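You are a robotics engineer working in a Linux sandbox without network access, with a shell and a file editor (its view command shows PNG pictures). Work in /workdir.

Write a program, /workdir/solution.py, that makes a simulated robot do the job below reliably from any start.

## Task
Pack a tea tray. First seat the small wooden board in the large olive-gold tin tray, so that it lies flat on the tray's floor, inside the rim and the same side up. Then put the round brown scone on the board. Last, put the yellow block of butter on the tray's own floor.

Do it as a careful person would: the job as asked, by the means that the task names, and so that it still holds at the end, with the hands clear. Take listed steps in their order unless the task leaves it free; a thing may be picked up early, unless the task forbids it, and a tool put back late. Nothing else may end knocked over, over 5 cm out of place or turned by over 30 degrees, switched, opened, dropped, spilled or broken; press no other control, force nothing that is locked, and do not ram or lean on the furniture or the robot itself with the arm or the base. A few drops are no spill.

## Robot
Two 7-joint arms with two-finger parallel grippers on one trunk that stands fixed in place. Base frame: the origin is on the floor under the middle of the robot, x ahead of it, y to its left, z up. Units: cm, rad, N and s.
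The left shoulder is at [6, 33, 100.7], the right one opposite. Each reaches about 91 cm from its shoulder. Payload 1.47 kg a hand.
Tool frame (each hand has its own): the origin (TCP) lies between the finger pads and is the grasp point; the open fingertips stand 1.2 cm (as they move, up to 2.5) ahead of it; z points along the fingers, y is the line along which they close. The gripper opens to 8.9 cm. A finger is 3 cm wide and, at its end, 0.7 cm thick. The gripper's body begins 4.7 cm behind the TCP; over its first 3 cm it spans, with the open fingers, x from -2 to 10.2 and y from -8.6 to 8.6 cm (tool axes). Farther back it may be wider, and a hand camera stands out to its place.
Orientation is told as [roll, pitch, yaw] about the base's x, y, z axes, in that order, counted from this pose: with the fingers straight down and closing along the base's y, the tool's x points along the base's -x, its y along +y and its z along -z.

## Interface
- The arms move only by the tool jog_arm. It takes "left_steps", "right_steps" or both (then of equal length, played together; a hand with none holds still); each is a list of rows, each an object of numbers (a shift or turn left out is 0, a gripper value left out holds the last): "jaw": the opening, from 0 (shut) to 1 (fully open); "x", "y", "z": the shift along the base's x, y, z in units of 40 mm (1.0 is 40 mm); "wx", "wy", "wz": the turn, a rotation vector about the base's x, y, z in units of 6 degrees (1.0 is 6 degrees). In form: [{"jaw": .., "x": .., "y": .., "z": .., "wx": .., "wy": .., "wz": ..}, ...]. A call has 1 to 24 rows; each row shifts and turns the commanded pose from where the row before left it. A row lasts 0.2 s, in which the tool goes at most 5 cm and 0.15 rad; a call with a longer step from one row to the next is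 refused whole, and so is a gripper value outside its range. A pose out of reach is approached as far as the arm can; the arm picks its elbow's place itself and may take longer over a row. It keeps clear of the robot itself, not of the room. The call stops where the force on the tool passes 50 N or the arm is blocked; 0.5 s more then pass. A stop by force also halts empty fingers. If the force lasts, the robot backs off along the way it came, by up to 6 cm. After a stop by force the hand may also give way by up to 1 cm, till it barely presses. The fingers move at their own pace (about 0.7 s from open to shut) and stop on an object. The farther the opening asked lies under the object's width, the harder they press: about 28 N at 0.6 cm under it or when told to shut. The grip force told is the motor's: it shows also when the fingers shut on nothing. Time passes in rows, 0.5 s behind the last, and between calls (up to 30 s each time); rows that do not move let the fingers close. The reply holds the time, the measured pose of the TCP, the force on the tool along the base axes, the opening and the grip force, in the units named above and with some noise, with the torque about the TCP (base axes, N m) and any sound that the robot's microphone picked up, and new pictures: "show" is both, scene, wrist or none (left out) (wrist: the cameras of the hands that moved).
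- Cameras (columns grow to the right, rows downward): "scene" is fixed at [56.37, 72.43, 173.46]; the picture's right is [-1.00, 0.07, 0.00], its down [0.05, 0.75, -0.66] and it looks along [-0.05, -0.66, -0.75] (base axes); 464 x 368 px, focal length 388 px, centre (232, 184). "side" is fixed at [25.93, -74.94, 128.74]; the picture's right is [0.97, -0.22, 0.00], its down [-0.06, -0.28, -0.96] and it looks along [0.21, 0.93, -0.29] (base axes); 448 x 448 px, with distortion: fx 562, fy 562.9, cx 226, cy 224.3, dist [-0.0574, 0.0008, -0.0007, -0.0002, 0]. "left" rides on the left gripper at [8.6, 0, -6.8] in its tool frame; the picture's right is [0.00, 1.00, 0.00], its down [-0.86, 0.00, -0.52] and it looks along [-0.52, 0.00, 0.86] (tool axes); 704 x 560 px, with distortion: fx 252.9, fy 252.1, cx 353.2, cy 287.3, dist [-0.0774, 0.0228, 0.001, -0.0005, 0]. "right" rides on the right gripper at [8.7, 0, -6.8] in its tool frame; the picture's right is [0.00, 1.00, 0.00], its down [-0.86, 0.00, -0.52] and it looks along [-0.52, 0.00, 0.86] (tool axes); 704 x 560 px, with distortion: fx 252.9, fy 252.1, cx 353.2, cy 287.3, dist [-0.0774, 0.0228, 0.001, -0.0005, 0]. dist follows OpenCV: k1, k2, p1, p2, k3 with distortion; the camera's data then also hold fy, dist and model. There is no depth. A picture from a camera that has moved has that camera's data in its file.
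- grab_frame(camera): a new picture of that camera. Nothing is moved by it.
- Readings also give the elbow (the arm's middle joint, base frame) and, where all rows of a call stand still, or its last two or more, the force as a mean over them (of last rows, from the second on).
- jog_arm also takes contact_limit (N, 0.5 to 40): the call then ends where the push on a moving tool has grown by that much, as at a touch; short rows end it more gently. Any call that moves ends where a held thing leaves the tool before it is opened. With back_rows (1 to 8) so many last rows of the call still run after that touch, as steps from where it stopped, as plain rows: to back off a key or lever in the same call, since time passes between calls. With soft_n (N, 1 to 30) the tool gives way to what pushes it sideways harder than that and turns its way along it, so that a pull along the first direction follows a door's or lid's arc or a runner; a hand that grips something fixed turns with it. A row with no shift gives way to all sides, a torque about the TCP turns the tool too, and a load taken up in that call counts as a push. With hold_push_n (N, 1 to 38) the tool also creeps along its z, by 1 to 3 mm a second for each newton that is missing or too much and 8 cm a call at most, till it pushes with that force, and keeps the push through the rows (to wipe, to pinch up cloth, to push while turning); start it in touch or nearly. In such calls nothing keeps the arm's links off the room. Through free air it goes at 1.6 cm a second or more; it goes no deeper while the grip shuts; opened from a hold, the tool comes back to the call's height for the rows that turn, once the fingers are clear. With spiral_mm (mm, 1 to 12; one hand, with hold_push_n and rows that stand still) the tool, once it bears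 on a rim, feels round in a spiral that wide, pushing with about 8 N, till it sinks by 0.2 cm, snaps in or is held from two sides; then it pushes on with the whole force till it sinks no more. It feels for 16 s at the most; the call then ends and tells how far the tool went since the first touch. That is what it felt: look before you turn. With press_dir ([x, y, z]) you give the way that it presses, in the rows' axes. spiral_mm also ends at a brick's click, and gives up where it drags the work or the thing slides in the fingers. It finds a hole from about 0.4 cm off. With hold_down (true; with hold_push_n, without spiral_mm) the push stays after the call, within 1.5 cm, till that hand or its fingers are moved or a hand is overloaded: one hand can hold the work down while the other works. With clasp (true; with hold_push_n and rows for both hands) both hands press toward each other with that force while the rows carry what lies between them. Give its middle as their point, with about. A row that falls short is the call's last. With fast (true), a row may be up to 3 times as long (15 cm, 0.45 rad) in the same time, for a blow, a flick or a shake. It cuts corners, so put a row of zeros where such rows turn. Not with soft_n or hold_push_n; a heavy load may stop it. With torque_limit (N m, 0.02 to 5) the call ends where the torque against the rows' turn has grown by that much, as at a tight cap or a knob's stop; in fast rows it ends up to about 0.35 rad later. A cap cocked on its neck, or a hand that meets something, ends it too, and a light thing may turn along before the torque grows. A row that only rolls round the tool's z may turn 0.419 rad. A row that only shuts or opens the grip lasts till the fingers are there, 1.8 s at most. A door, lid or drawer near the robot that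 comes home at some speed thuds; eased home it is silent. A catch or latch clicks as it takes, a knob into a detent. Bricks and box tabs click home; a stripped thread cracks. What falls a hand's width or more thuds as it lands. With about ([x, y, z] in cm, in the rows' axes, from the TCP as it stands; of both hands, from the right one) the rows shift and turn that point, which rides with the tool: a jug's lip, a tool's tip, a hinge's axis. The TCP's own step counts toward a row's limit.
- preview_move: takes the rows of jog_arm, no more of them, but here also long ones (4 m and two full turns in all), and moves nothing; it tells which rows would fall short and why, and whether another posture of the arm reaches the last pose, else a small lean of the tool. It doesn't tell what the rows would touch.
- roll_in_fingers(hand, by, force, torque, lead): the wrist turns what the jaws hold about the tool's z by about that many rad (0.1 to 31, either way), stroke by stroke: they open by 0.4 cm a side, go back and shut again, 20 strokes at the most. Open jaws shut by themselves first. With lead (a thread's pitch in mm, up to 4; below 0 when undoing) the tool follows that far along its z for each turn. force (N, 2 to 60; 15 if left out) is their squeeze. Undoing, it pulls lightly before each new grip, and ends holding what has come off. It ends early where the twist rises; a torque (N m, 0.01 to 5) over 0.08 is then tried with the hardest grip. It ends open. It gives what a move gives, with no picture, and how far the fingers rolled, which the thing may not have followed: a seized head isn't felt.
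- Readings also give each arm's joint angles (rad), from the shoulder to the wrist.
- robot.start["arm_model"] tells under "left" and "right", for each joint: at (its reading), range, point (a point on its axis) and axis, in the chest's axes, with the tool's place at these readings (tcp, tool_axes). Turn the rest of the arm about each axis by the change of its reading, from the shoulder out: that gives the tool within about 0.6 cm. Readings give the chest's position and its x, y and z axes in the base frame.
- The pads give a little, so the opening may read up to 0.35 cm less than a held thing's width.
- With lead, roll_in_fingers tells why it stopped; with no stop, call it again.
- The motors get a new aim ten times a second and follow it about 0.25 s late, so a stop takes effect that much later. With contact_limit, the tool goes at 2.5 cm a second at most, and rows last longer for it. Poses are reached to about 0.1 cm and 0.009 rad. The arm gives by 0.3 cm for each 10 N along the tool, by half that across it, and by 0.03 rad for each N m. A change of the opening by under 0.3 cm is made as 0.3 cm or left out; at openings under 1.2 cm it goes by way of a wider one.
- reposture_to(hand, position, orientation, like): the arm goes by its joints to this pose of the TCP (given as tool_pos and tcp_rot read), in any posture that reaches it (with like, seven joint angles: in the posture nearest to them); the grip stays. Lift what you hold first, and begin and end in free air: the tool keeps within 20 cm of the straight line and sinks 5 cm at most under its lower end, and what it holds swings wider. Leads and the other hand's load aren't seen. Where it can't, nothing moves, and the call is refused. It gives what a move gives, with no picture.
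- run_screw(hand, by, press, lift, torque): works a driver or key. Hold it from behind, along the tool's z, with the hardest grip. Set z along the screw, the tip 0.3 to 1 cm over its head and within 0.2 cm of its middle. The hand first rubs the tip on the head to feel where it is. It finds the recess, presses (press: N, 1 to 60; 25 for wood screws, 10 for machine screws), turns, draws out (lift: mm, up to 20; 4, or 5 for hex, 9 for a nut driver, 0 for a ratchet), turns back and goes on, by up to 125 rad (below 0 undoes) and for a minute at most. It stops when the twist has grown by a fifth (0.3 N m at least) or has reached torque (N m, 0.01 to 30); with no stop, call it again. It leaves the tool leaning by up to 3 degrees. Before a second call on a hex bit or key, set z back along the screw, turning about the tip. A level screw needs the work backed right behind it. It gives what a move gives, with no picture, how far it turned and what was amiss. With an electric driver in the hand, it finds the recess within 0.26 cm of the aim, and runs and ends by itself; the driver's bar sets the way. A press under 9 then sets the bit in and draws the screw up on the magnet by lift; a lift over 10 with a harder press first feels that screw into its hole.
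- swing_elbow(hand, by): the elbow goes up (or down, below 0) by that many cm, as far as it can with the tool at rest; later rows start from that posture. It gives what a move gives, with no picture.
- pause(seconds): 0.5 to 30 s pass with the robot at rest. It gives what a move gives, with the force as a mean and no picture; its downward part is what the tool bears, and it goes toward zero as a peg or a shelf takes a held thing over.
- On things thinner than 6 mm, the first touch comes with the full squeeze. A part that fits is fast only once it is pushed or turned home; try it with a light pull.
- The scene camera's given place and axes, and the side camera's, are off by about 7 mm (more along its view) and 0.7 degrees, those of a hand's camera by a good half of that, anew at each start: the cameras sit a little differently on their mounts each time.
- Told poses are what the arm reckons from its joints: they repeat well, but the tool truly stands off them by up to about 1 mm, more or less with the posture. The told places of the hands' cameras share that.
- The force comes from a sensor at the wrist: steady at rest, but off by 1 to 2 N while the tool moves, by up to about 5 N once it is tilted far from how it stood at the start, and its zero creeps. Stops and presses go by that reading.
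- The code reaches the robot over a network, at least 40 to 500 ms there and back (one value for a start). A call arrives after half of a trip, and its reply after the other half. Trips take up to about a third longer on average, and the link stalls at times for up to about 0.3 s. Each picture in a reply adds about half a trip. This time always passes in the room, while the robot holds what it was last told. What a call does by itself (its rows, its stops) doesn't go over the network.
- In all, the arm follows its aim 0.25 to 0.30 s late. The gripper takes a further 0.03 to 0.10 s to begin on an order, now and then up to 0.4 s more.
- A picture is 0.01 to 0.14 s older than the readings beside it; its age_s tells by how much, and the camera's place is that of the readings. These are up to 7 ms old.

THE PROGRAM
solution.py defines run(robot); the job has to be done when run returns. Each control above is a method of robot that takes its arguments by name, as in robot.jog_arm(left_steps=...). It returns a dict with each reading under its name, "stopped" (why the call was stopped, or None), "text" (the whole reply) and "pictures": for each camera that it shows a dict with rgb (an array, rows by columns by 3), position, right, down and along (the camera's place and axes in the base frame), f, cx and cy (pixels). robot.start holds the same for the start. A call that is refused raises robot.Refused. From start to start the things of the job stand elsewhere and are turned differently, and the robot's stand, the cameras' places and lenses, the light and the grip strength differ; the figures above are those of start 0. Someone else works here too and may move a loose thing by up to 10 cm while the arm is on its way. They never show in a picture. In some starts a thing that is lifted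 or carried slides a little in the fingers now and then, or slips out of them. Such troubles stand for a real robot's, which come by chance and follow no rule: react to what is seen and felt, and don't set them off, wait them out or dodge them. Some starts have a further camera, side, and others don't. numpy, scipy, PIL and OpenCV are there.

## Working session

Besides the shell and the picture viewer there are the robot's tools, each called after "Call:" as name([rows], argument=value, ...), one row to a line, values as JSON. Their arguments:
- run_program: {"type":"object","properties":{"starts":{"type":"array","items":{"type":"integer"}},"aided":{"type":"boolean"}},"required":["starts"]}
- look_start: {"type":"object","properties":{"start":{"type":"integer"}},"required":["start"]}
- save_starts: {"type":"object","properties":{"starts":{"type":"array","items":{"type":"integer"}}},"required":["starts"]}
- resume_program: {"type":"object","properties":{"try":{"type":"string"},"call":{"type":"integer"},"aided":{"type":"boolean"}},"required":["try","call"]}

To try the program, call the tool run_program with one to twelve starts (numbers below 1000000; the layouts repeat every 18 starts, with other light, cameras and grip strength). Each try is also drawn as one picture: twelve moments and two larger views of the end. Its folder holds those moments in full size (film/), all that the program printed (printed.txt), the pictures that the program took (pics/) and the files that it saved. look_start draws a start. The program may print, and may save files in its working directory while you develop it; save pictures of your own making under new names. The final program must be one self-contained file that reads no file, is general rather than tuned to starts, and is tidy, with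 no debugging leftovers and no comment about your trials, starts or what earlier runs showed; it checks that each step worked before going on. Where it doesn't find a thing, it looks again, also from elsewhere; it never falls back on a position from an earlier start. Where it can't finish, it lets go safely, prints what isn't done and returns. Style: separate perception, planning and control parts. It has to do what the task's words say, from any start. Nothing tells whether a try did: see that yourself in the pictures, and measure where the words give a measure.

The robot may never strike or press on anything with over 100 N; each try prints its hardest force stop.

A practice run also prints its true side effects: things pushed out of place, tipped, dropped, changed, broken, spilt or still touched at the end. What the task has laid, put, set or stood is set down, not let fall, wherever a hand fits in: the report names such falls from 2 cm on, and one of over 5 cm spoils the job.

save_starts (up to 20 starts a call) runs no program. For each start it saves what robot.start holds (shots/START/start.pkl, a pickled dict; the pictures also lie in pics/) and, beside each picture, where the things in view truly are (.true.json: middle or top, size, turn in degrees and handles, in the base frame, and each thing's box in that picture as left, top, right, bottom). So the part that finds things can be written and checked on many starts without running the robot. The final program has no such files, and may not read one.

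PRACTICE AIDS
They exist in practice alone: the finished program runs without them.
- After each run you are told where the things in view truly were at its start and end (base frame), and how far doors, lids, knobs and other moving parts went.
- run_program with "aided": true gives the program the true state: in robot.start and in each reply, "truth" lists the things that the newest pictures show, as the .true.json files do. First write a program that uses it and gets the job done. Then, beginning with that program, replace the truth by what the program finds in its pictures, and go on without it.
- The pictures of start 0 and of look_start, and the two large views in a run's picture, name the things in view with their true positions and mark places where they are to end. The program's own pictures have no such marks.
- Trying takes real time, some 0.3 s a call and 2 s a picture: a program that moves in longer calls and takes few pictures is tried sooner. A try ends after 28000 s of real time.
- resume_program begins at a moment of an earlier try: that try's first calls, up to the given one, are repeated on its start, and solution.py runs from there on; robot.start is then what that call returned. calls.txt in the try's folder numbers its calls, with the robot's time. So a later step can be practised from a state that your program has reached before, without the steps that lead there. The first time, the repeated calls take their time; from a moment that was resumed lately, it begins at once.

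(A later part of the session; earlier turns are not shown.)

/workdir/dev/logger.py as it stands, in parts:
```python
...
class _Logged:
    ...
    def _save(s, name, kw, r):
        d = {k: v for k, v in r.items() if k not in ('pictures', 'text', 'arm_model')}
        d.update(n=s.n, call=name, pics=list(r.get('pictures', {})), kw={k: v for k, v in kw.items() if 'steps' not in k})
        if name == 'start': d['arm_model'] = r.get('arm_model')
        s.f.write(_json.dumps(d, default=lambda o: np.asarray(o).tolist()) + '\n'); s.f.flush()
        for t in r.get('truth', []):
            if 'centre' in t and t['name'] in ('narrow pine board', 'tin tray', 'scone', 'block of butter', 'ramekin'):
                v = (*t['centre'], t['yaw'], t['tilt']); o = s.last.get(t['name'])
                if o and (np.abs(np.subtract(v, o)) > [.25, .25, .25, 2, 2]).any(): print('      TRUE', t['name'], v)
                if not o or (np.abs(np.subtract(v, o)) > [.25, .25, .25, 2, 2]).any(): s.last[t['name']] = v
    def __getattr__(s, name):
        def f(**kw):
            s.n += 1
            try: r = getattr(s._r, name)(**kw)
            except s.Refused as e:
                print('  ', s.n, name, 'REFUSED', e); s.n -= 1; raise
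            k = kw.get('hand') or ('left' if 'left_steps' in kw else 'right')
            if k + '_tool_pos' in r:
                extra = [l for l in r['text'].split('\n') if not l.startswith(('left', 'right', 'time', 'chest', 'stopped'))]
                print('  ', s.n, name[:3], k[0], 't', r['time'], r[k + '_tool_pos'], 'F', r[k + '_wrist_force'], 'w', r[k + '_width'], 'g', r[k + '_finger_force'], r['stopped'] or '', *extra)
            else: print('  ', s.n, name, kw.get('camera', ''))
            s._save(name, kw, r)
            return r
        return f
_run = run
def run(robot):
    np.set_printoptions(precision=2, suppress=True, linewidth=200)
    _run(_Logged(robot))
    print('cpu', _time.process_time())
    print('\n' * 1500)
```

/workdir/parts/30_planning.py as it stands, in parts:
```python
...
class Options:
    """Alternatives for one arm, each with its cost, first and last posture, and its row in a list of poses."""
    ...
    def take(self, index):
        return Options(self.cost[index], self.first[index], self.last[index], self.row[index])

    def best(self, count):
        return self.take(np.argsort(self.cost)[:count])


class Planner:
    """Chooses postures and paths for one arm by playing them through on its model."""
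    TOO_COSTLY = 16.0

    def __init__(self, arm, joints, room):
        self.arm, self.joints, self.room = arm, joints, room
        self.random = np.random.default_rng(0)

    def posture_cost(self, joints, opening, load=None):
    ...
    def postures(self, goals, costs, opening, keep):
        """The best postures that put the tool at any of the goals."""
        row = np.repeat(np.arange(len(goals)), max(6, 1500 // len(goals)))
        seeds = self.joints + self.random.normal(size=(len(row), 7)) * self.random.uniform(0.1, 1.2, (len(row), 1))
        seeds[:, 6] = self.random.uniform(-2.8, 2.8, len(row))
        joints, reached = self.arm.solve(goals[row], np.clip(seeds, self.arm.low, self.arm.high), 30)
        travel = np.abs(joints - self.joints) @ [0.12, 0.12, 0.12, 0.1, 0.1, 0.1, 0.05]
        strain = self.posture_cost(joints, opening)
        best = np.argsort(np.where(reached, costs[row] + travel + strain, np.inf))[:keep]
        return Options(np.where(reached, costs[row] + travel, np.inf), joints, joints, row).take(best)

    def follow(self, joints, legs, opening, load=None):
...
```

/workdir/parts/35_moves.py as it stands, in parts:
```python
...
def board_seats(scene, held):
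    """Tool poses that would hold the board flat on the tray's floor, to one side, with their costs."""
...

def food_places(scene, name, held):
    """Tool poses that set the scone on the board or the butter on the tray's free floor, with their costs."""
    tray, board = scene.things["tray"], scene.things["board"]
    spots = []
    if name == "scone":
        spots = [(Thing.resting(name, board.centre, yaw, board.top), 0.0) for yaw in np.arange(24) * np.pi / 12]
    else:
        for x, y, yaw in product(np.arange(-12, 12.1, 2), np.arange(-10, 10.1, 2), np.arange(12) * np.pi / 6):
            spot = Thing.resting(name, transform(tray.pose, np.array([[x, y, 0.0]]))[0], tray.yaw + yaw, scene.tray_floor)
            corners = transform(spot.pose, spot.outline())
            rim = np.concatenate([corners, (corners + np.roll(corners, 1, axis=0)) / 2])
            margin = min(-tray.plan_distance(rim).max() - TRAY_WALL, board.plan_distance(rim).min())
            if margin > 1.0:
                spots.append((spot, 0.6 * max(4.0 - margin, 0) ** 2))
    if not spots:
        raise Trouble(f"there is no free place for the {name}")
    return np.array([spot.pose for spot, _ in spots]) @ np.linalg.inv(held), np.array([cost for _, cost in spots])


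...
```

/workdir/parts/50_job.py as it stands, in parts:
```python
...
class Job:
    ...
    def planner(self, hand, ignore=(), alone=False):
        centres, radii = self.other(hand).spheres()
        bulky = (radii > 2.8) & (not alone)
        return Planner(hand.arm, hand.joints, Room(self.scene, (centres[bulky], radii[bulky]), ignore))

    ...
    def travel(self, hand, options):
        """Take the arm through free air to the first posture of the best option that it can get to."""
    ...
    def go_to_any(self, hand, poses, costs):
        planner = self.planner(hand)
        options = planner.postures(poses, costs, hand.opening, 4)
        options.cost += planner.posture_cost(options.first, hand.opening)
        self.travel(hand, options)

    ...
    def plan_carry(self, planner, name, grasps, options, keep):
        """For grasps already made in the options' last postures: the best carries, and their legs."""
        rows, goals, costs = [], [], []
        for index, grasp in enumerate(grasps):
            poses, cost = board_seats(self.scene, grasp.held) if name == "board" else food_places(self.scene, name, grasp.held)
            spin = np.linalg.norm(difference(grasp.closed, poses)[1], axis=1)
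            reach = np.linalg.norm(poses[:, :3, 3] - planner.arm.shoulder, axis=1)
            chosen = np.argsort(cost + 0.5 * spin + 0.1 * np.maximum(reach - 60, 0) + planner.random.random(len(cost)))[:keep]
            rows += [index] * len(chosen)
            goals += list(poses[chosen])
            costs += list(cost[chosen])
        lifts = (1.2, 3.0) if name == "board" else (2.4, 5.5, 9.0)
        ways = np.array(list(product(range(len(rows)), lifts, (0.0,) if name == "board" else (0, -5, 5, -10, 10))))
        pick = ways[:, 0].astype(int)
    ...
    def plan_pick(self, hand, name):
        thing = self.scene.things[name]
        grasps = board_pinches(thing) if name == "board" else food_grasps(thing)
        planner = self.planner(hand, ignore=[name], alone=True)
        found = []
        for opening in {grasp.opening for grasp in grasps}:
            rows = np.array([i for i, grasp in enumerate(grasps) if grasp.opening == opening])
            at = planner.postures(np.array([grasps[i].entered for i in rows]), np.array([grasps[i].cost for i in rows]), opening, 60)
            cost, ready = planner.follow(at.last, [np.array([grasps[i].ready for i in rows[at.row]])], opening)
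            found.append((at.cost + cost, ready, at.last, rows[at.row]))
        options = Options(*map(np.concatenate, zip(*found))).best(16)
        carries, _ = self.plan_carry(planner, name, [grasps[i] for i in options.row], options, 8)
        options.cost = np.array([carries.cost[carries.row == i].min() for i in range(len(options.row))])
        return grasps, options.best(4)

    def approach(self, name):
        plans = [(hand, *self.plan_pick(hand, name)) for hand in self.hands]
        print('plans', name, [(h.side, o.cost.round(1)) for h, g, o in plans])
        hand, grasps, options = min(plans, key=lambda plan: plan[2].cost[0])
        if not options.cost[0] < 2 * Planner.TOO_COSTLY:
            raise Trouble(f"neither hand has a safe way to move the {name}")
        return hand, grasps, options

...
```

```bash
cd /workdir; python3 - <<'E'
s=open('parts/30_planning.py').read()
s=s.replace('''    def best(self, count):
        return self.take(np.argsort(self.cost)[:count])
''','''    def best(self, count):
        """The cheapest options, of each row no more than three, and those in clearly different postures."""
        kept = []
        for index in np.argsort(self.cost):
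            twins = [other for other in kept if self.row[other] == self.row[index]]
            if len(twins) < 3 and all(np.abs(self.last[other] - self.last[index]).max() > 0.5 for other in twins):
                kept.append(index)
            if len(kept) == count:
                break
        return self.take(kept)
''')
s=s.replace('''        strain = self.posture_cost(joints, opening)
        best = np.argsort(np.where(reached, costs[row] + travel + strain, np.inf))[:keep]
        return Options(np.where(reached, costs[row] + travel, np.inf), joints, joints, row).take(best)
''','''        cost = np.where(reached, costs[row] + travel + self.posture_cost(joints, opening), np.inf)
        return Options(cost, joints, joints, row).best(keep)
''')
open('parts/30_planning.py','w').write(s)
s=open('parts/35_moves.py').read()
s=s.replace('''def food_places(scene, name, held):
    """Tool poses that set the scone on the board or the butter on the tray's free floor, with their costs."""''','''def food_places(scene, name):
    """Poses for the scone on the board or for the butter on the tray's free floor, with their costs."""''')
s=s.replace("for spot, _ in spots]) @ np.linalg.inv(held),","for spot, _ in spots]),")
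open('parts/35_moves.py','w').write(s)
s=open('parts/50_job.py').read()
s=s.replace('''        options = planner.postures(poses, costs, hand.opening, 4)
        options.cost += planner.posture_cost(options.first, hand.opening)
        self.travel(hand, options)''','''        self.travel(hand, planner.postures(poses, costs, hand.opening, 4))''')
s=s.replace('''        for index, grasp in enumerate(grasps):
            poses, cost = board_seats(self.scene, grasp.held) if name == "board" else food_places(self.scene, name, grasp.held)
''','''        places = None if name == "board" else food_places(self.scene, name)
        for index, grasp in enumerate(grasps):
            poses, cost = board_seats(self.scene, grasp.held) if name == "board" else (places[0] @ np.linalg.inv(grasp.held), places[1])
''')
s=s.replace("found.append((at.cost + cost,","found.append((at.cost + 0.5 * cost,")
s=s.replace("for hand in self.hands]\n        print('plans'","for hand in self.hands\n                 if np.linalg.norm(self.scene.things[name].centre - hand.arm.shoulder) < 88]\n        print('plans'")
open('parts/50_job.py','w').write(s)
E
cat parts/00* parts/3* parts/4* parts/5* dev/aided.py dev/logger.py > solution.py; python3 dev/fake.py 2 12 13 2>&1 | sed 's/np.float64//g' | tail -80
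```

```text
== start 2
board left [(3.5), (12.4)] gcost 1.7 w 1 z [-0.   -0.99 -0.14] x [1. 0. 0.] q [-0.69  0.39  0.3   2.04  1.09  1.65 -0.87] 2.5s
scone right [(2.8), (2.0)] gcost 0.2 w 7 z [ 0.32 -0.13 -0.94] x [-0.87  0.36 -0.34] q [ 0.93 -0.55 -0.88  2.52 -0.82  0.82 -2.16] 5.0s
butter left [(2.1), (10.4)] gcost 0.4 w 5 z [ 0.37 -0.33 -0.87] x [ 0.64 -0.58  0.5 ] q [-0.47  0.42  0.67  1.86  0.09  0.52 -0.7 ] 6.0s
== start 12
board left [(9.4), (inf)] gcost 1.7 w 1 z [ 0.7  -0.7  -0.14] x [-0.71 -0.71  0.  ] q [-1.8   0.43 -0.11  1.91  0.56  2.16  1.92] 3.8s
scone right [(2.5), (2.1)] gcost 0.4 w 7 z [ 0.46  0.19 -0.87] x [-0.8  -0.33 -0.5 ] q [ 0.72  0.4   0.07  1.76 -0.44  0.53 -2.42] 4.4s
butter left [(4.8), (inf)] gcost 0.7 w 5 z [ 0.58  0.27 -0.77] x [0.69 0.32 0.64] q [-1.47 -0.09  0.02  2.37  0.99  0.71 -1.75] 15.2s
== start 13
board left [(3.4), (11.8)] gcost 1.7 w 1 z [-0.   -0.99 -0.14] x [1. 0. 0.] q [-0.87  0.47  0.4   1.94  0.99  1.69 -0.84] 2.4s
scone right [(2.6), (2.0)] gcost 0.2 w 7 z [ 0.32 -0.13 -0.94] x [-0.87  0.36 -0.34] q [ 0.77 -0.43 -0.69  2.52 -0.66  0.74 -2.22] 4.4s
butter left [(2.1), (inf)] gcost 0.7 w 5 z [ 0.36  0.53 -0.77] x [0.43 0.64 0.64] q [ 0.12  0.4   0.02  1.74 -0.88  0.87  1.67] 13.9s
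```

Call:
run_program(starts=[1,2], aided=true)

```text
start 1: the program ran to its end; ended at 167 s after 94 calls; force stops 0; side effects: none; picture: runs/007_start1/film.png
truly, at the start (base frame, cm): narrow pine board middle [58.0, 29.0, 95.9], turned -90.0 degrees; tin tray top [56.0, -2.0, 91.4], turned 0.0 degrees; scone middle [48.0, -26.5, 94.0], turned 170.0 degrees; block of butter middle [72.9, 24.8, 92.3], turned 17.0 degrees; tin tray middle [56.0, -2.0, 91.9], turned 0.0 degrees; bag of wraps middle [61.2, -32.9, 101.1]; ramekin middle [58.0, 29.0, 93.3], turned -90.0 degrees; red egg box middle [61.5, -37.0, 95.4], turned -86.0 degrees; soya carton middle [79.0, -4.5, 101.4], turned -82.0 degrees
truly, at the end (base frame, cm): narrow pine board middle [55.7, -10.9, 91.8], turned -81.0 degrees; tin tray top [56.0, -2.0, 91.4], turned 0.0 degrees; scone middle [55.8, -11.0, 94.6], turned -180.0 degrees; block of butter middle [60.0, 4.0, 92.7], turned 0.0 degrees; red apple middle [59.4, -65.6, 95.7], turned 125.0 degrees; bunch of bananas middle [64.7, -66.0, 102.6], turned -74.0 degrees; bag of herbs middle [62.0, -45.6, 100.6]; red apple middle [61.9, -59.1, 95.8], turned 54.0 degrees; clear fruit bowl middle [64.0, -63.5, 97.9], turned -90.0 degrees; green glass board middle [59.0, -46.5, 91.3], turned -90.0 degrees; red apple middle [65.9, -68.1, 95.7], turned -88.0 degrees; dinner plate middle [64.0, -63.5, 92.8], turned -90.0 degrees; orange middle [68.3, -61.2, 95.9]; bag of wraps middle [61.2, -32.9, 101.1]; red egg box middle [61.5, -37.0, 95.4], turned -86.0 degrees
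truly, parts that move: pan unit drawer slides from 0 (shut) to 370 (open) mm: 0 at the start, 0 to 0 on the way, 0 at the end; corner unit drawer slides from 0 (shut) to 370 (open) mm: 0 at the start, 0 to 0 on the way, 0 at the end
 as far along as the tool got
      TRUE block of butter (59.9, 4.0, 92.8, 0.0, 0)
   86 jog l t 151.0 [59.54, 3.99, 94.64] F [0.0, -0.4, -0.3] w 6.4 g 0.1 
   87 jog l t 153.0 [56.99, 4.01, 101.71] F [-0.3, -0.2, -0.3] w 6.4 g 0.0 
travel left [0.2 0.2 0.2 0.3] [0.6 0.6 0.6 0.8] [ 1.97  0.4  -1.69  1.71  0.44  1.19  0.24]
   88 rep l t 156.0 [56.0, 4.01, 103.15] F [0.1, -0.3, -0.4] w 6.4 g 0.1 
   89 rep l t 157.6 [53.64, 5.86, 110.83] F [0.2, 0.0, -0.5] w 6.4 g 0.2 
   90 grab_frame left
travel left [0.3 0.3 0.3 0.3] [0.8 0.9 0.9 0.9] [ 1.73  0.49 -2.69  1.74  0.21  1.84  0.62]
   91 rep l t 161.5 [47.75, 32.46, 103.63] F [0.4, 0.0, 0.2] w 6.4 g 0.0 
   92 rep l t 163.2 [30.54, 53.48, 120.76] F [0.3, -0.2, 0.3] w 6.4 g 0.1 
travel right [0.  0.1 0.1 0.2] [0.  0.2 0.7 1.4] [-0.18 -0.18 -0.43  1.51 -0.08  1.79 -2.2 ]
   93 rep r t 166.2 [36.68, -58.72, 120.74] F [0.5, 0.1, 0.0] w 8.24 g 0.1 
   94 rep r t 167.2 [36.59, -58.77, 120.76] F [0.5, 0.3, -0.1] w 8.24 g 0.1 
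cpu 30.900306683

start 2: the program ran to its end; ended at 188 s after 102 calls; force stops 0; side effects: none; picture: runs/007_start2/film.png
truly, at the start (base frame, cm): narrow pine board middle [58.0, 24.0, 95.9], turned -90.0 degrees; tin tray top [56.0, -7.0, 91.4], turned 0.0 degrees; scone middle [47.9, -35.5, 94.0], turned -90.0 degrees; block of butter middle [69.3, 20.5, 92.3], turned -42.0 degrees; tin tray middle [56.0, -7.0, 91.9], turned 0.0 degrees; bag of wraps middle [61.3, -37.9, 101.1]; red egg box middle [61.5, -42.0, 95.4], turned -86.0 degrees; soya carton middle [79.0, -9.5, 101.4], turned -82.0 degrees; pan unit drawer middle [59.5, -16.2, 77.2], slid to 0.0 (shut 0.0, open 37.0)
truly, at the end (base frame, cm): narrow pine board middle [55.4, -16.4, 91.8], turned -86.0 degrees; tin tray top [56.0, -7.0, 91.4], turned 0.0 degrees; scone middle [55.5, -16.4, 94.6], turned -77.0 degrees; block of butter middle [58.0, -1.1, 92.7], turned -60.0 degrees; bag of herbs middle [62.0, -50.6, 100.6]; red apple middle [59.4, -70.6, 95.7], turned 125.0 degrees; red apple middle [61.9, -64.0, 95.8], turned 54.0 degrees; bunch of bananas middle [64.7, -71.0, 102.6], turned -74.0 degrees; clear fruit bowl middle [64.0, -68.5, 97.9], turned -90.0 degrees; green glass board middle [59.0, -51.5, 91.3], turned -90.0 degrees; bag of wraps middle [61.3, -37.9, 101.1]; red egg box middle [61.5, -42.0, 95.4], turned -86.0 degrees; dinner plate middle [64.0, -68.5, 92.8], turned -90.0 degrees; red apple middle [65.9, -73.1, 95.7], turned -88.0 degrees; orange middle [68.3, -66.2, 95.9]
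truly, parts that move: pan unit drawer slides from 0 (shut) to 370 (open) mm: 0 at the start, 0 to 0 on the way, 0 at the end; corner unit drawer slides from 0 (shut) to 370 (open) mm: 0 at the start, 0 to 0 on the way, 0 at the end
tter (58.0, -1.1, 92.7, -60.0, 0)
   94 jog l t 172.4 [57.85, -0.69, 94.65] F [-0.7, 0.1, 1.2] w 6.4 g 0.0 
   95 jog l t 174.5 [56.6, 1.56, 101.7] F [-0.8, 0.0, 0.8] w 6.4 g 0.1 
travel left [0.2 0.2 0.3 0.3] [0.6 0.7 0.7 0.8] [-0.11 -0.1   0.59  1.87  0.2   0.98 -0.38]
   96 rep l t 177.4 [54.31, 1.78, 106.05] F [-0.6, 0.0, 0.6] w 6.4 g 0.1 
   97 rep l t 178.8 [52.25, 4.84, 110.17] F [-0.4, 0.1, 1.0] w 6.4 g 0.0 
   98 grab_frame left
travel left [0.3 0.3 0.3 0.3] [0.9 0.8 0.9 0.8] [-0.66 -0.41 -0.02  1.74 -0.01  1.81 -0.69]
   99 rep l t 181.7 [51.43, 17.73, 118.01] F [-0.9, 0.3, 1.0] w 6.4 g 0.2 
      TRUE ramekin (85.0, 26.0, 134.1, -90.0, 0)
   100 rep l t 184.2 [30.61, 53.44, 120.73] F [0.0, 0.5, 0.3] w 6.4 g 0.0 
travel right [0.  0.1 0.1 0.1] [0.  0.7 0.3 0.4] [ 0.31 -0.25 -0.81  1.51 -0.19  1.81 -2.1 ]
   101 rep r t 186.5 [36.61, -58.74, 120.69] F [0.2, -0.3, 0.1] w 8.15 g 0.1 
   102 rep r t 187.5 [36.61, -58.74, 120.68] F [0.2, -0.4, 0.1] w 8.15 g 0.1 
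cpu 42.289292193
```

```bash
cd /workdir; python3 - <<'E'
s=open('dev/logger.py').read()
s=s[:s.index('_run = run')]+'''_run = run
def run(robot):
    import sys, traceback
    np.set_printoptions(precision=2, suppress=True, linewidth=200)
    out = sys.stdout; sys.stdout = open('log.txt', 'w', buffering=1)
    try: _run(_Logged(robot))
    except Exception:
        traceback.print_exc(file=sys.stdout); raise
    finally:
        print('cpu', _time.process_time()); sys.stdout = out
'''
s=s.replace("r['stopped'] or '', *extra)","(r['stopped'] or '').replace('; the commanded pose now lies on the row\\'s line, as far along as the tool got','').replace('the force on the tool changed by as much as was asked','touch'), *extra)")
s=s.replace("if 'centre' in t and t['name']","if 'centre' in t and t['centre'][2] < 125 and t['name']")
open('dev/logger.py','w').write(s)
E
cat parts/00* parts/3* parts/4* parts/5* dev/aided.py dev/logger.py > solution.py; grep -v ' rep \|^travel' runs/007_start1/printed.txt | cut -c1-150 | head -100
```

```text
      TRUE ramekin (85.0, 31.0, 134.1, -90.0, 0)
   5 grab_frame left
      TRUE ramekin (58.0, 29.0, 93.3, -90.0, 0)
      TRUE ramekin (85.0, 31.0, 134.1, -90.0, 0)
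plans board [('left', array([3.5, 3.5, 4.2, 4.5])), ('right', array([13. , 13. , 13.1, 15.4]))]
   6 jog l t 13.8 [52.21, 34.8, 113.29] F [0.2, 0.0, -0.5] w 4.64 g 0.0 
      TRUE ramekin (58.0, 29.0, 93.3, -90.0, 0)
      TRUE ramekin (85.0, 31.0, 134.1, -90.0, 0)
      TRUE ramekin (58.0, 29.0, 93.3, -90.0, 0)
grasp 1.6755160819145565 0.8 [-0.   -0.99 -0.14] [1. 0. 0.]
   9 jog l t 19.6 [51.21, 39.55, 97.27] F [-1.1, -0.2, -1.7] w 4.64 g 0.1 
   10 grab_frame left
   11 jog l t 23.6 [51.19, 32.58, 96.35] F [-1.1, -0.4, -1.9] w 4.64 g 0.0 
   12 grab_frame left
   13 jog l t 25.4 [51.2, 32.98, 97.0] F [-1.5, -0.4, -2.3] w 1.6 g 0.5 
      TRUE narrow pine board (58.1, 29.0, 96.2, -90.0, 4)
   14 jog l t 26.8 [51.2, 32.96, 97.01] F [-1.3, -0.2, -2.0] w 0.8 g 27.9 
      TRUE narrow pine board (58.0, 28.9, 96.5, -91.0, 8)
carry 1.5 [array([ 51.2,  32.9, 100.1]), array([ 50.2,  14. , 100.1]), array([ 49.2,  -4.9, 100.1]), array([49.2, -6.3, 96.2])]
   15 jog l t 28.7 [51.17, 32.93, 100.07] F [-1.2, 0.2, -3.0] w 0.8 g 27.9 
      TRUE narrow pine board (58.0, 28.9, 99.5, -91.0, 8)
   16 grab_frame left
   17 jog l t 33.9 [49.24, -4.83, 100.07] F [-1.5, -0.3, -2.8] w 0.8 g 28.1 
      TRUE narrow pine board (56.1, -8.9, 100.1, -91.0, 0)
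   18 grab_frame left
   19 grab_frame scene
   20 jog l t 37.2 [49.16, -6.27, 96.91] F [-0.5, 0.0, -2.7] w 0.8 g 27.6 
      TRUE narrow pine board (56.0, -9.9, 94.9, -91.0, 29)
   21 jog l t 39.6 [49.25, -6.24, 96.07] F [-1.0, 0.0, -1.6] w 0.8 g 27.5 stopped in row 8 (left hand): the force on the tool changed by as much as wa
      TRUE narrow pine board (56.1, -9.8, 94.1, -91.0, 29)
   22 jog l t 43.3 [49.27, -1.82, 95.25] F [-0.4, -0.1, -1.6] w 3.24 g 0.1 
      TRUE narrow pine board (55.7, -10.9, 91.8, -81.0, 0)
   23 jog l t 44.7 [49.2, 0.72, 101.22] F [-0.3, 0.1, -1.4] w 3.24 g 0.0 
   26 grab_frame left
   31 grab_frame right
plans scone [('left', array([2.6, 2.7, 2.8, 3. ])), ('right', array([2. , 2.2, 2.3, 2.4]))]
   32 jog r t 65.8 [51.29, -32.32, 111.95] F [0.2, -0.4, 0.0] w 8.88 g 0.1 
grasp 0.18277045187202515 6.8 [ 0.32 -0.13 -0.94] [-0.87  0.36 -0.34]
   35 jog r t 71.3 [46.55, -25.87, 101.29] F [0.3, -0.5, -0.2] w 8.88 g 0.0 
   36 grab_frame right
   37 jog r t 75.3 [47.75, -26.49, 94.44] F [0.1, -0.7, 0.1] w 8.88 g 0.1 
   38 grab_frame right
   39 jog r t 77.1 [47.75, -26.46, 94.48] F [0.3, -0.7, 0.1] w 7.8 g 0.1 
   40 jog r t 78.3 [47.75, -26.46, 94.48] F [0.1, -0.8, 0.1] w 7.48 g 0.2 
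   41 jog r t 79.5 [47.74, -26.47, 94.47] F [0.3, -0.7, 0.0] w 7.08 g 0.0 
   42 jog r t 80.7 [47.75, -26.46, 94.48] F [0.4, -0.6, 0.3] w 6.8 g 0.2 
   43 jog r t 82.6 [47.73, -26.46, 94.45] F [0.4, -0.6, -0.2] w 6.4 g 1.6 stopped in row 2 (right hand): the held thing left the tool; the commanded p
   44 jog r t 84.1 [47.73, -26.45, 94.52] F [0.6, -0.6, 1.5] w 5.96 g 2.9 
carry 1.4 [array([ 47.8, -26.4,  97.5]), array([ 47.1, -16.4,  97.5]), array([ 55.5, -10.8,  97.5]), array([ 55.5, -10.8,  95.1])]
   45 jog r t 85.9 [47.78, -26.38, 97.51] F [0.5, -0.3, -0.9] w 5.96 g 1.5 
      TRUE scone (48.1, -26.6, 97.0, 170.0, 1)
   46 grab_frame right
   47 jog r t 89.3 [55.54, -10.91, 97.38] F [0.4, -1.1, -0.7] w 5.96 g 1.8 
      TRUE scone (55.9, -11.1, 96.9, -180.0, 0)
   48 grab_frame right
   49 grab_frame scene
   50 jog r t 91.3 [55.42, -10.8, 95.89] F [0.2, -0.7, -0.8] w 5.96 g 2.3 
      TRUE scone (55.7, -11.0, 95.4, -180.0, 0)
   51 jog r t 93.6 [55.48, -10.9, 95.01] F [0.1, -0.5, -0.7] w 5.96 g 1.9 stopped in row 8 (right hand): the force on the tool changed by as much as w
      TRUE scone (55.8, -11.0, 94.6, -180.0, 0)
   52 jog r t 95.0 [55.49, -10.9, 95.03] F [0.2, -0.5, -0.1] w 8.24 g 0.1 
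   53 jog r t 97.0 [54.09, -10.55, 102.85] F [0.6, -0.2, 0.4] w 8.24 g 0.1 
   56 grab_frame right
   61 grab_frame left
plans butter [('left', array([2. , 2.2, 2.3, 2.4]))]
   62 jog l t 115.7 [62.02, 22.85, 108.02] F [-0.5, -0.4, -0.3] w 7.24 g 0.0 
grasp 0.7310818074881006 5.0 [ 0.61  0.19 -0.77] [0.73 0.22 0.64]
   65 jog l t 121.9 [69.99, 23.92, 100.21] F [-0.3, -0.4, 0.1] w 7.24 g 0.1 
   66 grab_frame left
   67 jog l t 125.8 [72.49, 24.73, 94.22] F [-0.1, -0.5, 0.3] w 7.24 g 0.1 
   68 grab_frame left
   69 jog l t 127.7 [72.5, 24.7, 94.21] F [-0.5, -0.3, 0.1] w 6.04 g 0.1 
   70 jog l t 128.9 [72.5, 24.7, 94.21] F [-0.4, -0.4, 0.0] w 5.64 g 0.0 
   71 jog l t 130.1 [72.5, 24.69, 94.21] F [-0.4, -0.4, 0.0] w 5.36 g 0.0 
   72 jog l t 131.3 [72.51, 24.7, 94.21] F [-0.4, -0.3, 0.0] w 5.04 g 0.0 
   73 jog l t 132.5 [72.5, 24.69, 94.21] F [-0.4, -0.4, 0.1] w 5.36 g 0.0 
   74 jog l t 133.9 [72.5, 24.7, 94.22] F [-0.4, -0.2, 0.4] w 4.84 g 2.6 
   75 jog l t 135.1 [72.5, 24.7, 94.22] F [-0.6, -0.4, 0.0] w 5.12 g 0.0 
   76 jog l t 136.6 [72.5, 24.69, 94.23] F [-0.4, -0.4, 0.3] w 4.84 g 2.4 
   77 jog l t 137.8 [72.5, 24.69, 94.23] F [-0.5, -0.4, 0.1] w 5.12 g 0.0 
   78 jog l t 139.2 [72.5, 24.69, 94.25] F [-0.3, -0.5, 0.3] w 4.8 g 4.0 
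carry 1.0 [array([72.5, 24.7, 97. ]), array([66. , 14.3, 97. ]), array([59.6,  4. , 97. ]), array([59.6,  4. , 94.6])]
   79 jog l t 141.4 [72.43, 24.63, 96.93] F [-0.1, -0.7, -0.8] w 4.8 g 3.8 
      TRUE block of butter (72.8, 24.7, 95.1, 17.0, 0)
   80 grab_frame left
   81 jog l t 145.4 [59.56, 4.01, 97.09] F [0.1, -0.1, -1.7] w 4.8 g 3.7 
      TRUE block of butter (60.0, 4.0, 95.2, 0.0, 0)
   82 grab_frame left
   83 grab_frame scene
   84 jog l t 147.5 [59.59, 4.01, 95.26] F [-0.2, -0.3, -1.3] w 4.8 g 4.2 
      TRUE block of butter (60.0, 4.0, 93.4, 0.0, 0)
   85 jog l t 149.6 [59.54, 3.99, 94.64] F [-0.2, -0.3, -0.3] w 4.8 g 4.1 stopped in row 7 (left hand): the force on the tool changed by as much as wa
      TRUE block of butter (59.9, 4.0, 92.8, 0.0, 0)
   86 jog l t 151.0 [59.54, 3.99, 94.64] F [0.0, -0.4, -0.3] w 6.4 g 0.1 
   87 jog l t 153.0 [56.99, 4.01, 101.71] F [-0.3, -0.2, -0.3] w 6.4 g 0.0 
   90 grab_frame left
cpu 30.900306683
```

Call:
run_program(starts=[0,3,4,5,6,7,8,9], aided=true)

```text
start 0: the program ran to its end; ended at 214 s after 147 calls; force stops 0; side effects: butter block broken; picture: runs/008_start0/film.png
truly, at the start (base frame, cm): narrow pine board middle [58.0, 39.0, 95.9], turned -90.0 degrees; tin tray top [53.4, 12.3, 91.4], turned -177.0 degrees; scone middle [47.8, -17.9, 94.0], turned 96.0 degrees; block of butter middle [76.9, 28.6, 92.3], turned 103.0 degrees; ramekin middle [58.0, 39.0, 93.3], turned -90.0 degrees; tin tray middle [53.4, 12.3, 91.9], turned -177.0 degrees; bag of wraps middle [61.2, -22.9, 101.1]
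truly, at the end (base frame, cm): narrow pine board middle [53.4, 4.0, 91.8], turned -81.0 degrees; tin tray top [53.4, 12.3, 91.4], turned -177.0 degrees; scone middle [54.0, 4.4, 94.6], turned 132.0 degrees; block of butter middle [59.6, 18.6, 92.7], turned 93.0 degrees; red apple middle [59.4, -55.6, 95.7], turned 125.0 degrees; bunch of bananas middle [64.7, -56.0, 102.6], turned -74.0 degrees; white flask stopper middle [30.0, -92.0, 108.4], turned -110.0 degrees; clear fruit bowl middle [64.0, -53.5, 97.9], turned -90.0 degrees; red apple middle [61.9, -49.1, 95.8], turned 55.0 degrees; red apple middle [65.9, -58.1, 95.7], turned -88.0 degrees; dinner plate middle [64.0, -53.5, 92.8], turned -90.0 degrees; bag of herbs middle [62.0, -35.6, 100.6]; white flask middle [29.8, -92.4, 99.3], turned -110.0 degrees; orange middle [68.3, -51.2, 95.9]; ramekin middle [58.0, 39.0, 93.3], turned -90.0 degrees; green glass board middle [59.0, -36.5, 91.3], turned -90.0 degrees
truly, parts that move: pan unit drawer slides from 0 (shut) to 370 (open) mm: 0 at the start, 0 to 0 on the way, 0 at the end; air fryer heat dial turns from 0 (shut) to 280 (open) degrees: 0 at the start, 0 to 0 on the way, 0 at the end; corner unit drawer slides from 0 (shut) to 370 (open) mm: 0 at the start, 0 to 0 on the way, 0 at the end

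start 3: the program ran to its end; ended at 168 s after 105 calls; force stops 0; side effects: none; picture: runs/008_start3/film.png
truly, at the start (base frame, cm): narrow pine board middle [58.0, 24.0, 95.9], turned -90.0 degrees; tin tray top [56.0, -4.5, 91.4], turned 3.0 degrees; scone middle [47.8, -30.1, 94.0], turned -96.0 degrees; block of butter middle [73.0, 23.5, 92.3], turned -153.0 degrees; tin tray middle [56.0, -4.5, 91.9], turned 3.0 degrees; ramekin middle [58.0, 24.0, 93.3], turned -90.0 degrees; bag of wraps middle [61.3, -37.9, 101.1]; soya carton middle [79.0, -9.5, 101.4], turned -82.0 degrees
truly, at the end (base frame, cm): narrow pine board middle [56.2, -12.9, 91.8], turned -80.0 degrees; tin tray top [56.0, -4.5, 91.4], turned 3.0 degrees; scone middle [56.3, -12.9, 94.6], turned -59.0 degrees; block of butter middle [59.7, 1.7, 92.7], turned -147.0 degrees; bag of herbs middle [62.0, -50.6, 100.6]; red apple middle [59.4, -70.6, 95.7], turned 125.0 degrees; red apple middle [61.9, -64.0, 95.8], turned 54.0 degrees; bunch of bananas middle [64.7, -71.0, 102.6], turned -74.0 degrees; clear fruit bowl middle [64.0, -68.5, 97.9], turned -90.0 degrees; green glass board middle [59.0, -51.5, 91.3], turned -90.0 degrees; bag of wraps middle [61.3, -37.9, 101.1]; red egg box middle [61.5, -42.0, 95.4], turned -86.0 degrees; dinner plate middle [64.0, -68.5, 92.8], turned -90.0 degrees; orange middle [68.3, -66.2, 95.9]; red apple middle [65.9, -73.1, 95.7], turned -88.0 degrees
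truly, parts that move: pan unit drawer slides from 0 (shut) to 370 (open) mm: 0 at the start, 0 to 0 on the way, 0 at the end; corner unit drawer slides from 0 (shut) to 370 (open) mm: 0 at the start, 0 to 0 on the way, 0 at the end

start 4: the program ran to its end; ended at 177 s after 92 calls; force stops 0; side effects: none; picture: runs/008_start4/film.png
truly, at the start (base frame, cm): narrow pine board middle [63.0, 34.0, 95.9], turned -90.0 degrees; tin tray top [61.0, 3.0, 91.4], turned 0.0 degrees; scone middle [52.9, -35.1, 94.0], turned 94.0 degrees; block of butter middle [81.7, 36.3, 92.3], turned 111.0 degrees; ramekin middle [63.0, 34.0, 93.3], turned -90.0 degrees; bag of wraps middle [66.2, -27.9, 101.1]; tin tray middle [61.0, 3.0, 91.9], turned 0.0 degrees; red egg box middle [66.5, -32.0, 95.4], turned -86.0 degrees
truly, at the end (base frame, cm): narrow pine board middle [60.8, -5.3, 91.8], turned -85.0 degrees; tin tray top [61.0, 3.0, 91.4], turned 0.0 degrees; scone middle [60.9, -5.3, 94.6], turned 106.0 degrees; block of butter middle [59.0, 9.0, 92.7], turned 60.0 degrees; red apple middle [64.4, -60.6, 95.7], turned 125.0 degrees; bunch of bananas middle [69.7, -61.0, 102.6], turned -74.0 degrees; air fryer heat dial middle [14.5, -89.4, 114.5], turned to 0.0 degrees (shut 0.0, open 280.0); red apple middle [66.9, -54.1, 95.8], turned 54.0 degrees; clear fruit bowl middle [69.0, -58.5, 97.9], turned -90.0 degrees; white flask stopper middle [35.0, -97.0, 108.4], turned -110.0 degrees; bag of herbs middle [67.0, -40.6, 100.6]; red apple middle [70.9, -63.1, 95.7], turned -88.0 degrees; dinner plate middle [69.0, -58.5, 92.8], turned -90.0 degrees; green glass board middle [64.0, -41.5, 91.3], turned -90.0 degrees; white flask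 middle [34.8, -97.4, 99.3], turned -110.0 degrees; orange middle [73.3, -56.2, 95.9]
truly, parts that move: air fryer heat dial turns from 0 (shut) to 280 (open) degrees: 0 at the start, 0 to 0 on the way, 0 at the end; pan unit drawer slides from 0 (shut) to 370 (open) mm: 0 at the start, 0 to 0 on the way, 0 at the end; corner unit drawer slides from 0 (shut) to 370 (open) mm: 0 at the start, 0 to 0 on the way, 0 at the end

start 5: the program ran to its end; ended at 188 s after 93 calls; force stops 0; side effects: none; picture: runs/008_start5/film.png
truly, at the start (base frame, cm): narrow pine board middle [63.0, 24.0, 95.9], turned -90.0 degrees; tin tray top [61.0, -7.0, 91.4], turned 0.0 degrees; scone middle [53.0, -32.9, 94.0], turned 99.0 degrees; block of butter middle [87.2, 15.5, 92.3], turned 2.0 degrees; ramekin middle [63.0, 24.0, 93.3], turned -90.0 degrees; tin tray middle [61.0, -7.0, 91.9], turned 0.0 degrees
truly, at the end (base frame, cm): narrow pine board middle [60.8, -15.2, 91.8], turned -85.0 degrees; tin tray top [61.0, -7.0, 91.4], turned 0.0 degrees; scone middle [60.8, -15.2, 94.6], turned 120.0 degrees; block of butter middle [65.0, -3.0, 92.7], turned 0.0 degrees; bag of herbs middle [67.0, -50.6, 100.6]; red apple middle [64.4, -70.6, 95.7], turned 125.0 degrees; red apple middle [66.9, -64.1, 95.8], turned 54.0 degrees; bunch of bananas middle [69.7, -71.0, 102.6], turned -74.0 degrees; green glass board middle [64.0, -51.5, 91.3], turned -90.0 degrees; bag of wraps middle [66.2, -37.9, 101.1]; clear fruit bowl middle [69.0, -68.5, 97.9], turned -90.0 degrees; red egg box middle [66.5, -42.0, 95.4], turned -86.0 degrees; dinner plate middle [69.0, -68.5, 92.8], turned -90.0 degrees; red apple middle [70.9, -73.1, 95.7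], turned -88.0 degrees; orange middle [73.3, -66.2, 95.9]
truly, parts that move: pan unit drawer slides from 0 (shut) to 370 (open) mm: 0 at the start, 0 to 0 on the way, 0 at the end; corner unit drawer slides from 0 (shut) to 370 (open) mm: 0 at the start, 0 to 0 on the way, 0 at the end

start 6: the program ran to its end; ended at 160 s after 92 calls; force stops 0; side effects: none; picture: runs/008_start6/film.png
truly, at the start (base frame, cm): narrow pine board middle [58.0, 29.0, 95.9], turned -90.0 degrees; tin tray top [54.2, 1.0, 91.4], turned 97.0 degrees; scone middle [48.7, -29.9, 94.0], turned -19.0 degrees; block of butter middle [71.4, 25.1, 92.3], turned -89.0 degrees; tin tray middle [54.2, 1.0, 91.9], turned 97.0 degrees; bag of wraps middle [61.3, -32.9, 101.1]; ramekin middle [58.0, 29.0, 93.3], turned -90.0 degrees; red egg box middle [61.5, -37.0, 95.4], turned -86.0 degrees
truly, at the end (base frame, cm): narrow pine board middle [54.4, -4.9, 91.8], turned -78.0 degrees; tin tray top [54.2, 1.0, 91.4], turned 97.0 degrees; scone middle [54.5, -4.9, 94.6], turned 0.0 degrees; block of butter middle [47.5, 6.2, 92.7], turned -143.0 degrees; red apple middle [59.4, -65.6, 95.7], turned 125.0 degrees; bunch of bananas middle [64.7, -66.0, 102.6], turned -74.0 degrees; bag of herbs middle [62.0, -45.6, 100.6]; red apple middle [61.9, -59.0, 95.8], turned 54.0 degrees; clear fruit bowl middle [64.0, -63.5, 97.9], turned -90.0 degrees; green glass board middle [59.0, -46.5, 91.3], turned -90.0 degrees; dinner plate middle [64.0, -63.5, 92.8], turned -90.0 degrees; orange middle [68.3, -61.2, 95.9]; bag of wraps middle [61.3, -32.9, 101.1]; red egg box middle [61.5, -37.0, 95.4], turned -86.0 degrees
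truly, parts that move: pan unit drawer slides from 0 (shut) to 370 (open) mm: 0 at the start, 0 to 0 on the way, 0 at the end; corner unit drawer slides from 0 (shut) to 370 (open) mm: 0 at the start, 0 to 0 on the way, 0 at the end

start 7: the program ran to its end; ended at 153 s after 92 calls; force stops 0; side effects: none; picture: runs/008_start7/film.png
truly, at the start (base frame, cm): narrow pine board middle [58.0, 29.0, 95.9], turned -90.0 degrees; tin tray top [54.4, 2.9, 91.4], turned -96.0 degrees; scone middle [48.0, -42.0, 94.0], turned -3.0 degrees; block of butter middle [65.4, 41.3, 92.3], turned 178.0 degrees; tin tray middle [54.4, 2.9, 91.9], turned -96.0 degrees; bag of wraps middle [61.2, -32.9, 101.1]
truly, at the end (base frame, cm): narrow pine board middle [52.1, -2.3, 91.8], turned -90.0 degrees; tin tray top [54.4, 2.9, 91.4], turned -96.0 degrees; scone middle [52.2, -2.4, 94.6], turned 30.0 degrees; block of butter middle [49.2, 9.5, 92.7], turned 174.0 degrees; red apple middle [59.4, -65.6, 95.7], turned 125.0 degrees; bunch of bananas middle [64.7, -66.0, 102.6], turned -74.0 degrees; bag of herbs middle [62.0, -45.6, 100.6]; red apple middle [61.9, -59.1, 95.8], turned 54.0 degrees; clear fruit bowl middle [64.0, -63.5, 97.9], turned -90.0 degrees; green glass board middle [59.0, -46.5, 91.3], turned -90.0 degrees; dinner plate middle [64.0, -63.5, 92.8], turned -90.0 degrees; orange middle [68.3, -61.2, 95.9]; bag of wraps middle [61.2, -32.9, 101.1]; red egg box middle [61.5, -37.0, 95.4], turned -86.0 degrees
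truly, parts that move: pan unit drawer slides from 0 (shut) to 370 (open) mm: 0 at the start, 0 to 0 on the way, 0 at the end; corner unit drawer slides from 0 (shut) to 370 (open) mm: 0 at the start, 0 to 0 on the way, 0 at the end

start 8: the program ran to its end; ended at 187 s after 107 calls; force stops 0; side effects: none; picture: runs/008_start8/film.png
truly, at the start (base frame, cm): narrow pine board middle [63.0, 39.0, 95.9], turned -90.0 degrees; tin tray top [61.0, 8.0, 91.4], turned 0.0 degrees; scone middle [53.1, -19.3, 94.0], turned -81.0 degrees; block of butter middle [72.4, 32.3, 92.3], turned 66.0 degrees; ramekin middle [63.0, 39.0, 93.3], turned -90.0 degrees; tin tray middle [61.0, 8.0, 91.9], turned 0.0 degrees
truly, at the end (base frame, cm): narrow pine board middle [60.6, -0.7, 91.8], turned -82.0 degrees; tin tray top [61.0, 8.0, 91.4], turned 0.0 degrees; scone middle [60.7, -0.6, 94.6], turned -59.0 degrees; block of butter middle [65.1, 16.1, 92.7], turned 90.0 degrees; air fryer heat dial middle [14.5, -84.4, 114.5], turned to 0.0 degrees (shut 0.0, open 280.0); white flask stopper middle [35.0, -92.0, 108.4], turned -110.0 degrees; red apple middle [64.4, -55.6, 95.7], turned 125.0 degrees; bunch of bananas middle [69.7, -56.0, 102.6], turned -74.0 degrees; white flask middle [34.8, -92.4, 99.3], turned -110.0 degrees; red apple middle [66.9, -49.1, 95.8], turned 54.0 degrees; clear fruit bowl middle [69.0, -53.5, 97.9], turned -90.0 degrees; bag of herbs middle [67.0, -35.6, 100.6]; ramekin middle [63.0, 39.0, 93.3], turned -90.0 degrees; dinner plate middle [69.0, -53.5, 92.8], turned -90.0 degrees; side plate middle [35.0, -92.0, 92.0], turned -90.0 degrees; orange middle [73.3, -51.2, 95.9]
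truly, parts that move: air fryer heat dial turns from 0 (shut) to 280 (open) degrees: 0 at the start, 0 to 0 on the way, 0 at the end; pan unit drawer slides from 0 (shut) to 370 (open) mm: 0 at the start, 0 to 0 on the way, 0 at the end; corner unit drawer slides from 0 (shut) to 370 (open) mm: 0 at the start, 0 to 0 on the way, 0 at the end

start 9: the program ran to its end; ended at 162 s after 93 calls; force stops 0; side effects: none; picture: runs/008_start9/film.png
truly, at the start (base frame, cm): narrow pine board middle [68.0, 29.0, 95.9], turned -90.0 degrees; tin tray top [66.0, -2.0, 91.4], turned 0.0 degrees; scone middle [58.6, -40.4, 94.0], turned -22.0 degrees; block of butter middle [79.5, 28.0, 92.3], turned 129.0 degrees; tin tray middle [66.0, -2.0, 91.9], turned 0.0 degrees; bag of wraps middle [71.2, -32.9, 101.1]
truly, at the end (base frame, cm): narrow pine board middle [65.9, -10.4, 91.8], turned -84.0 degrees; tin tray top [66.0, -2.0, 91.4], turned 0.0 degrees; scone middle [66.0, -10.4, 94.6], turned 0.0 degrees; block of butter middle [68.0, 6.0, 92.7], turned 90.0 degrees; air fryer heat dial middle [19.5, -94.4, 114.5], turned to 0.0 degrees (shut 0.0, open 280.0); red apple middle [69.4, -65.6, 95.7], turned 125.0 degrees; bag of herbs middle [72.0, -45.6, 100.6]; red apple middle [71.9, -59.1, 95.8], turned 54.0 degrees; bunch of bananas middle [74.7, -66.0, 102.6], turned -74.0 degrees; clear fruit bowl middle [74.0, -63.5, 97.9], turned -90.0 degrees
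truly, parts that move: air fryer heat dial turns from 0 (shut) to 280 (open) degrees: 0 at the start, 0 to 0 on the way, 0 at the end; pan unit drawer slides from 0 (shut) to 370 (open) mm: 0 at the start, 0 to 0 on the way, 0 at the end; corner unit drawer slides from 0 (shut) to 370 (open) mm: 0 at the start, 0 to 0 on the way, 0 at the end
```

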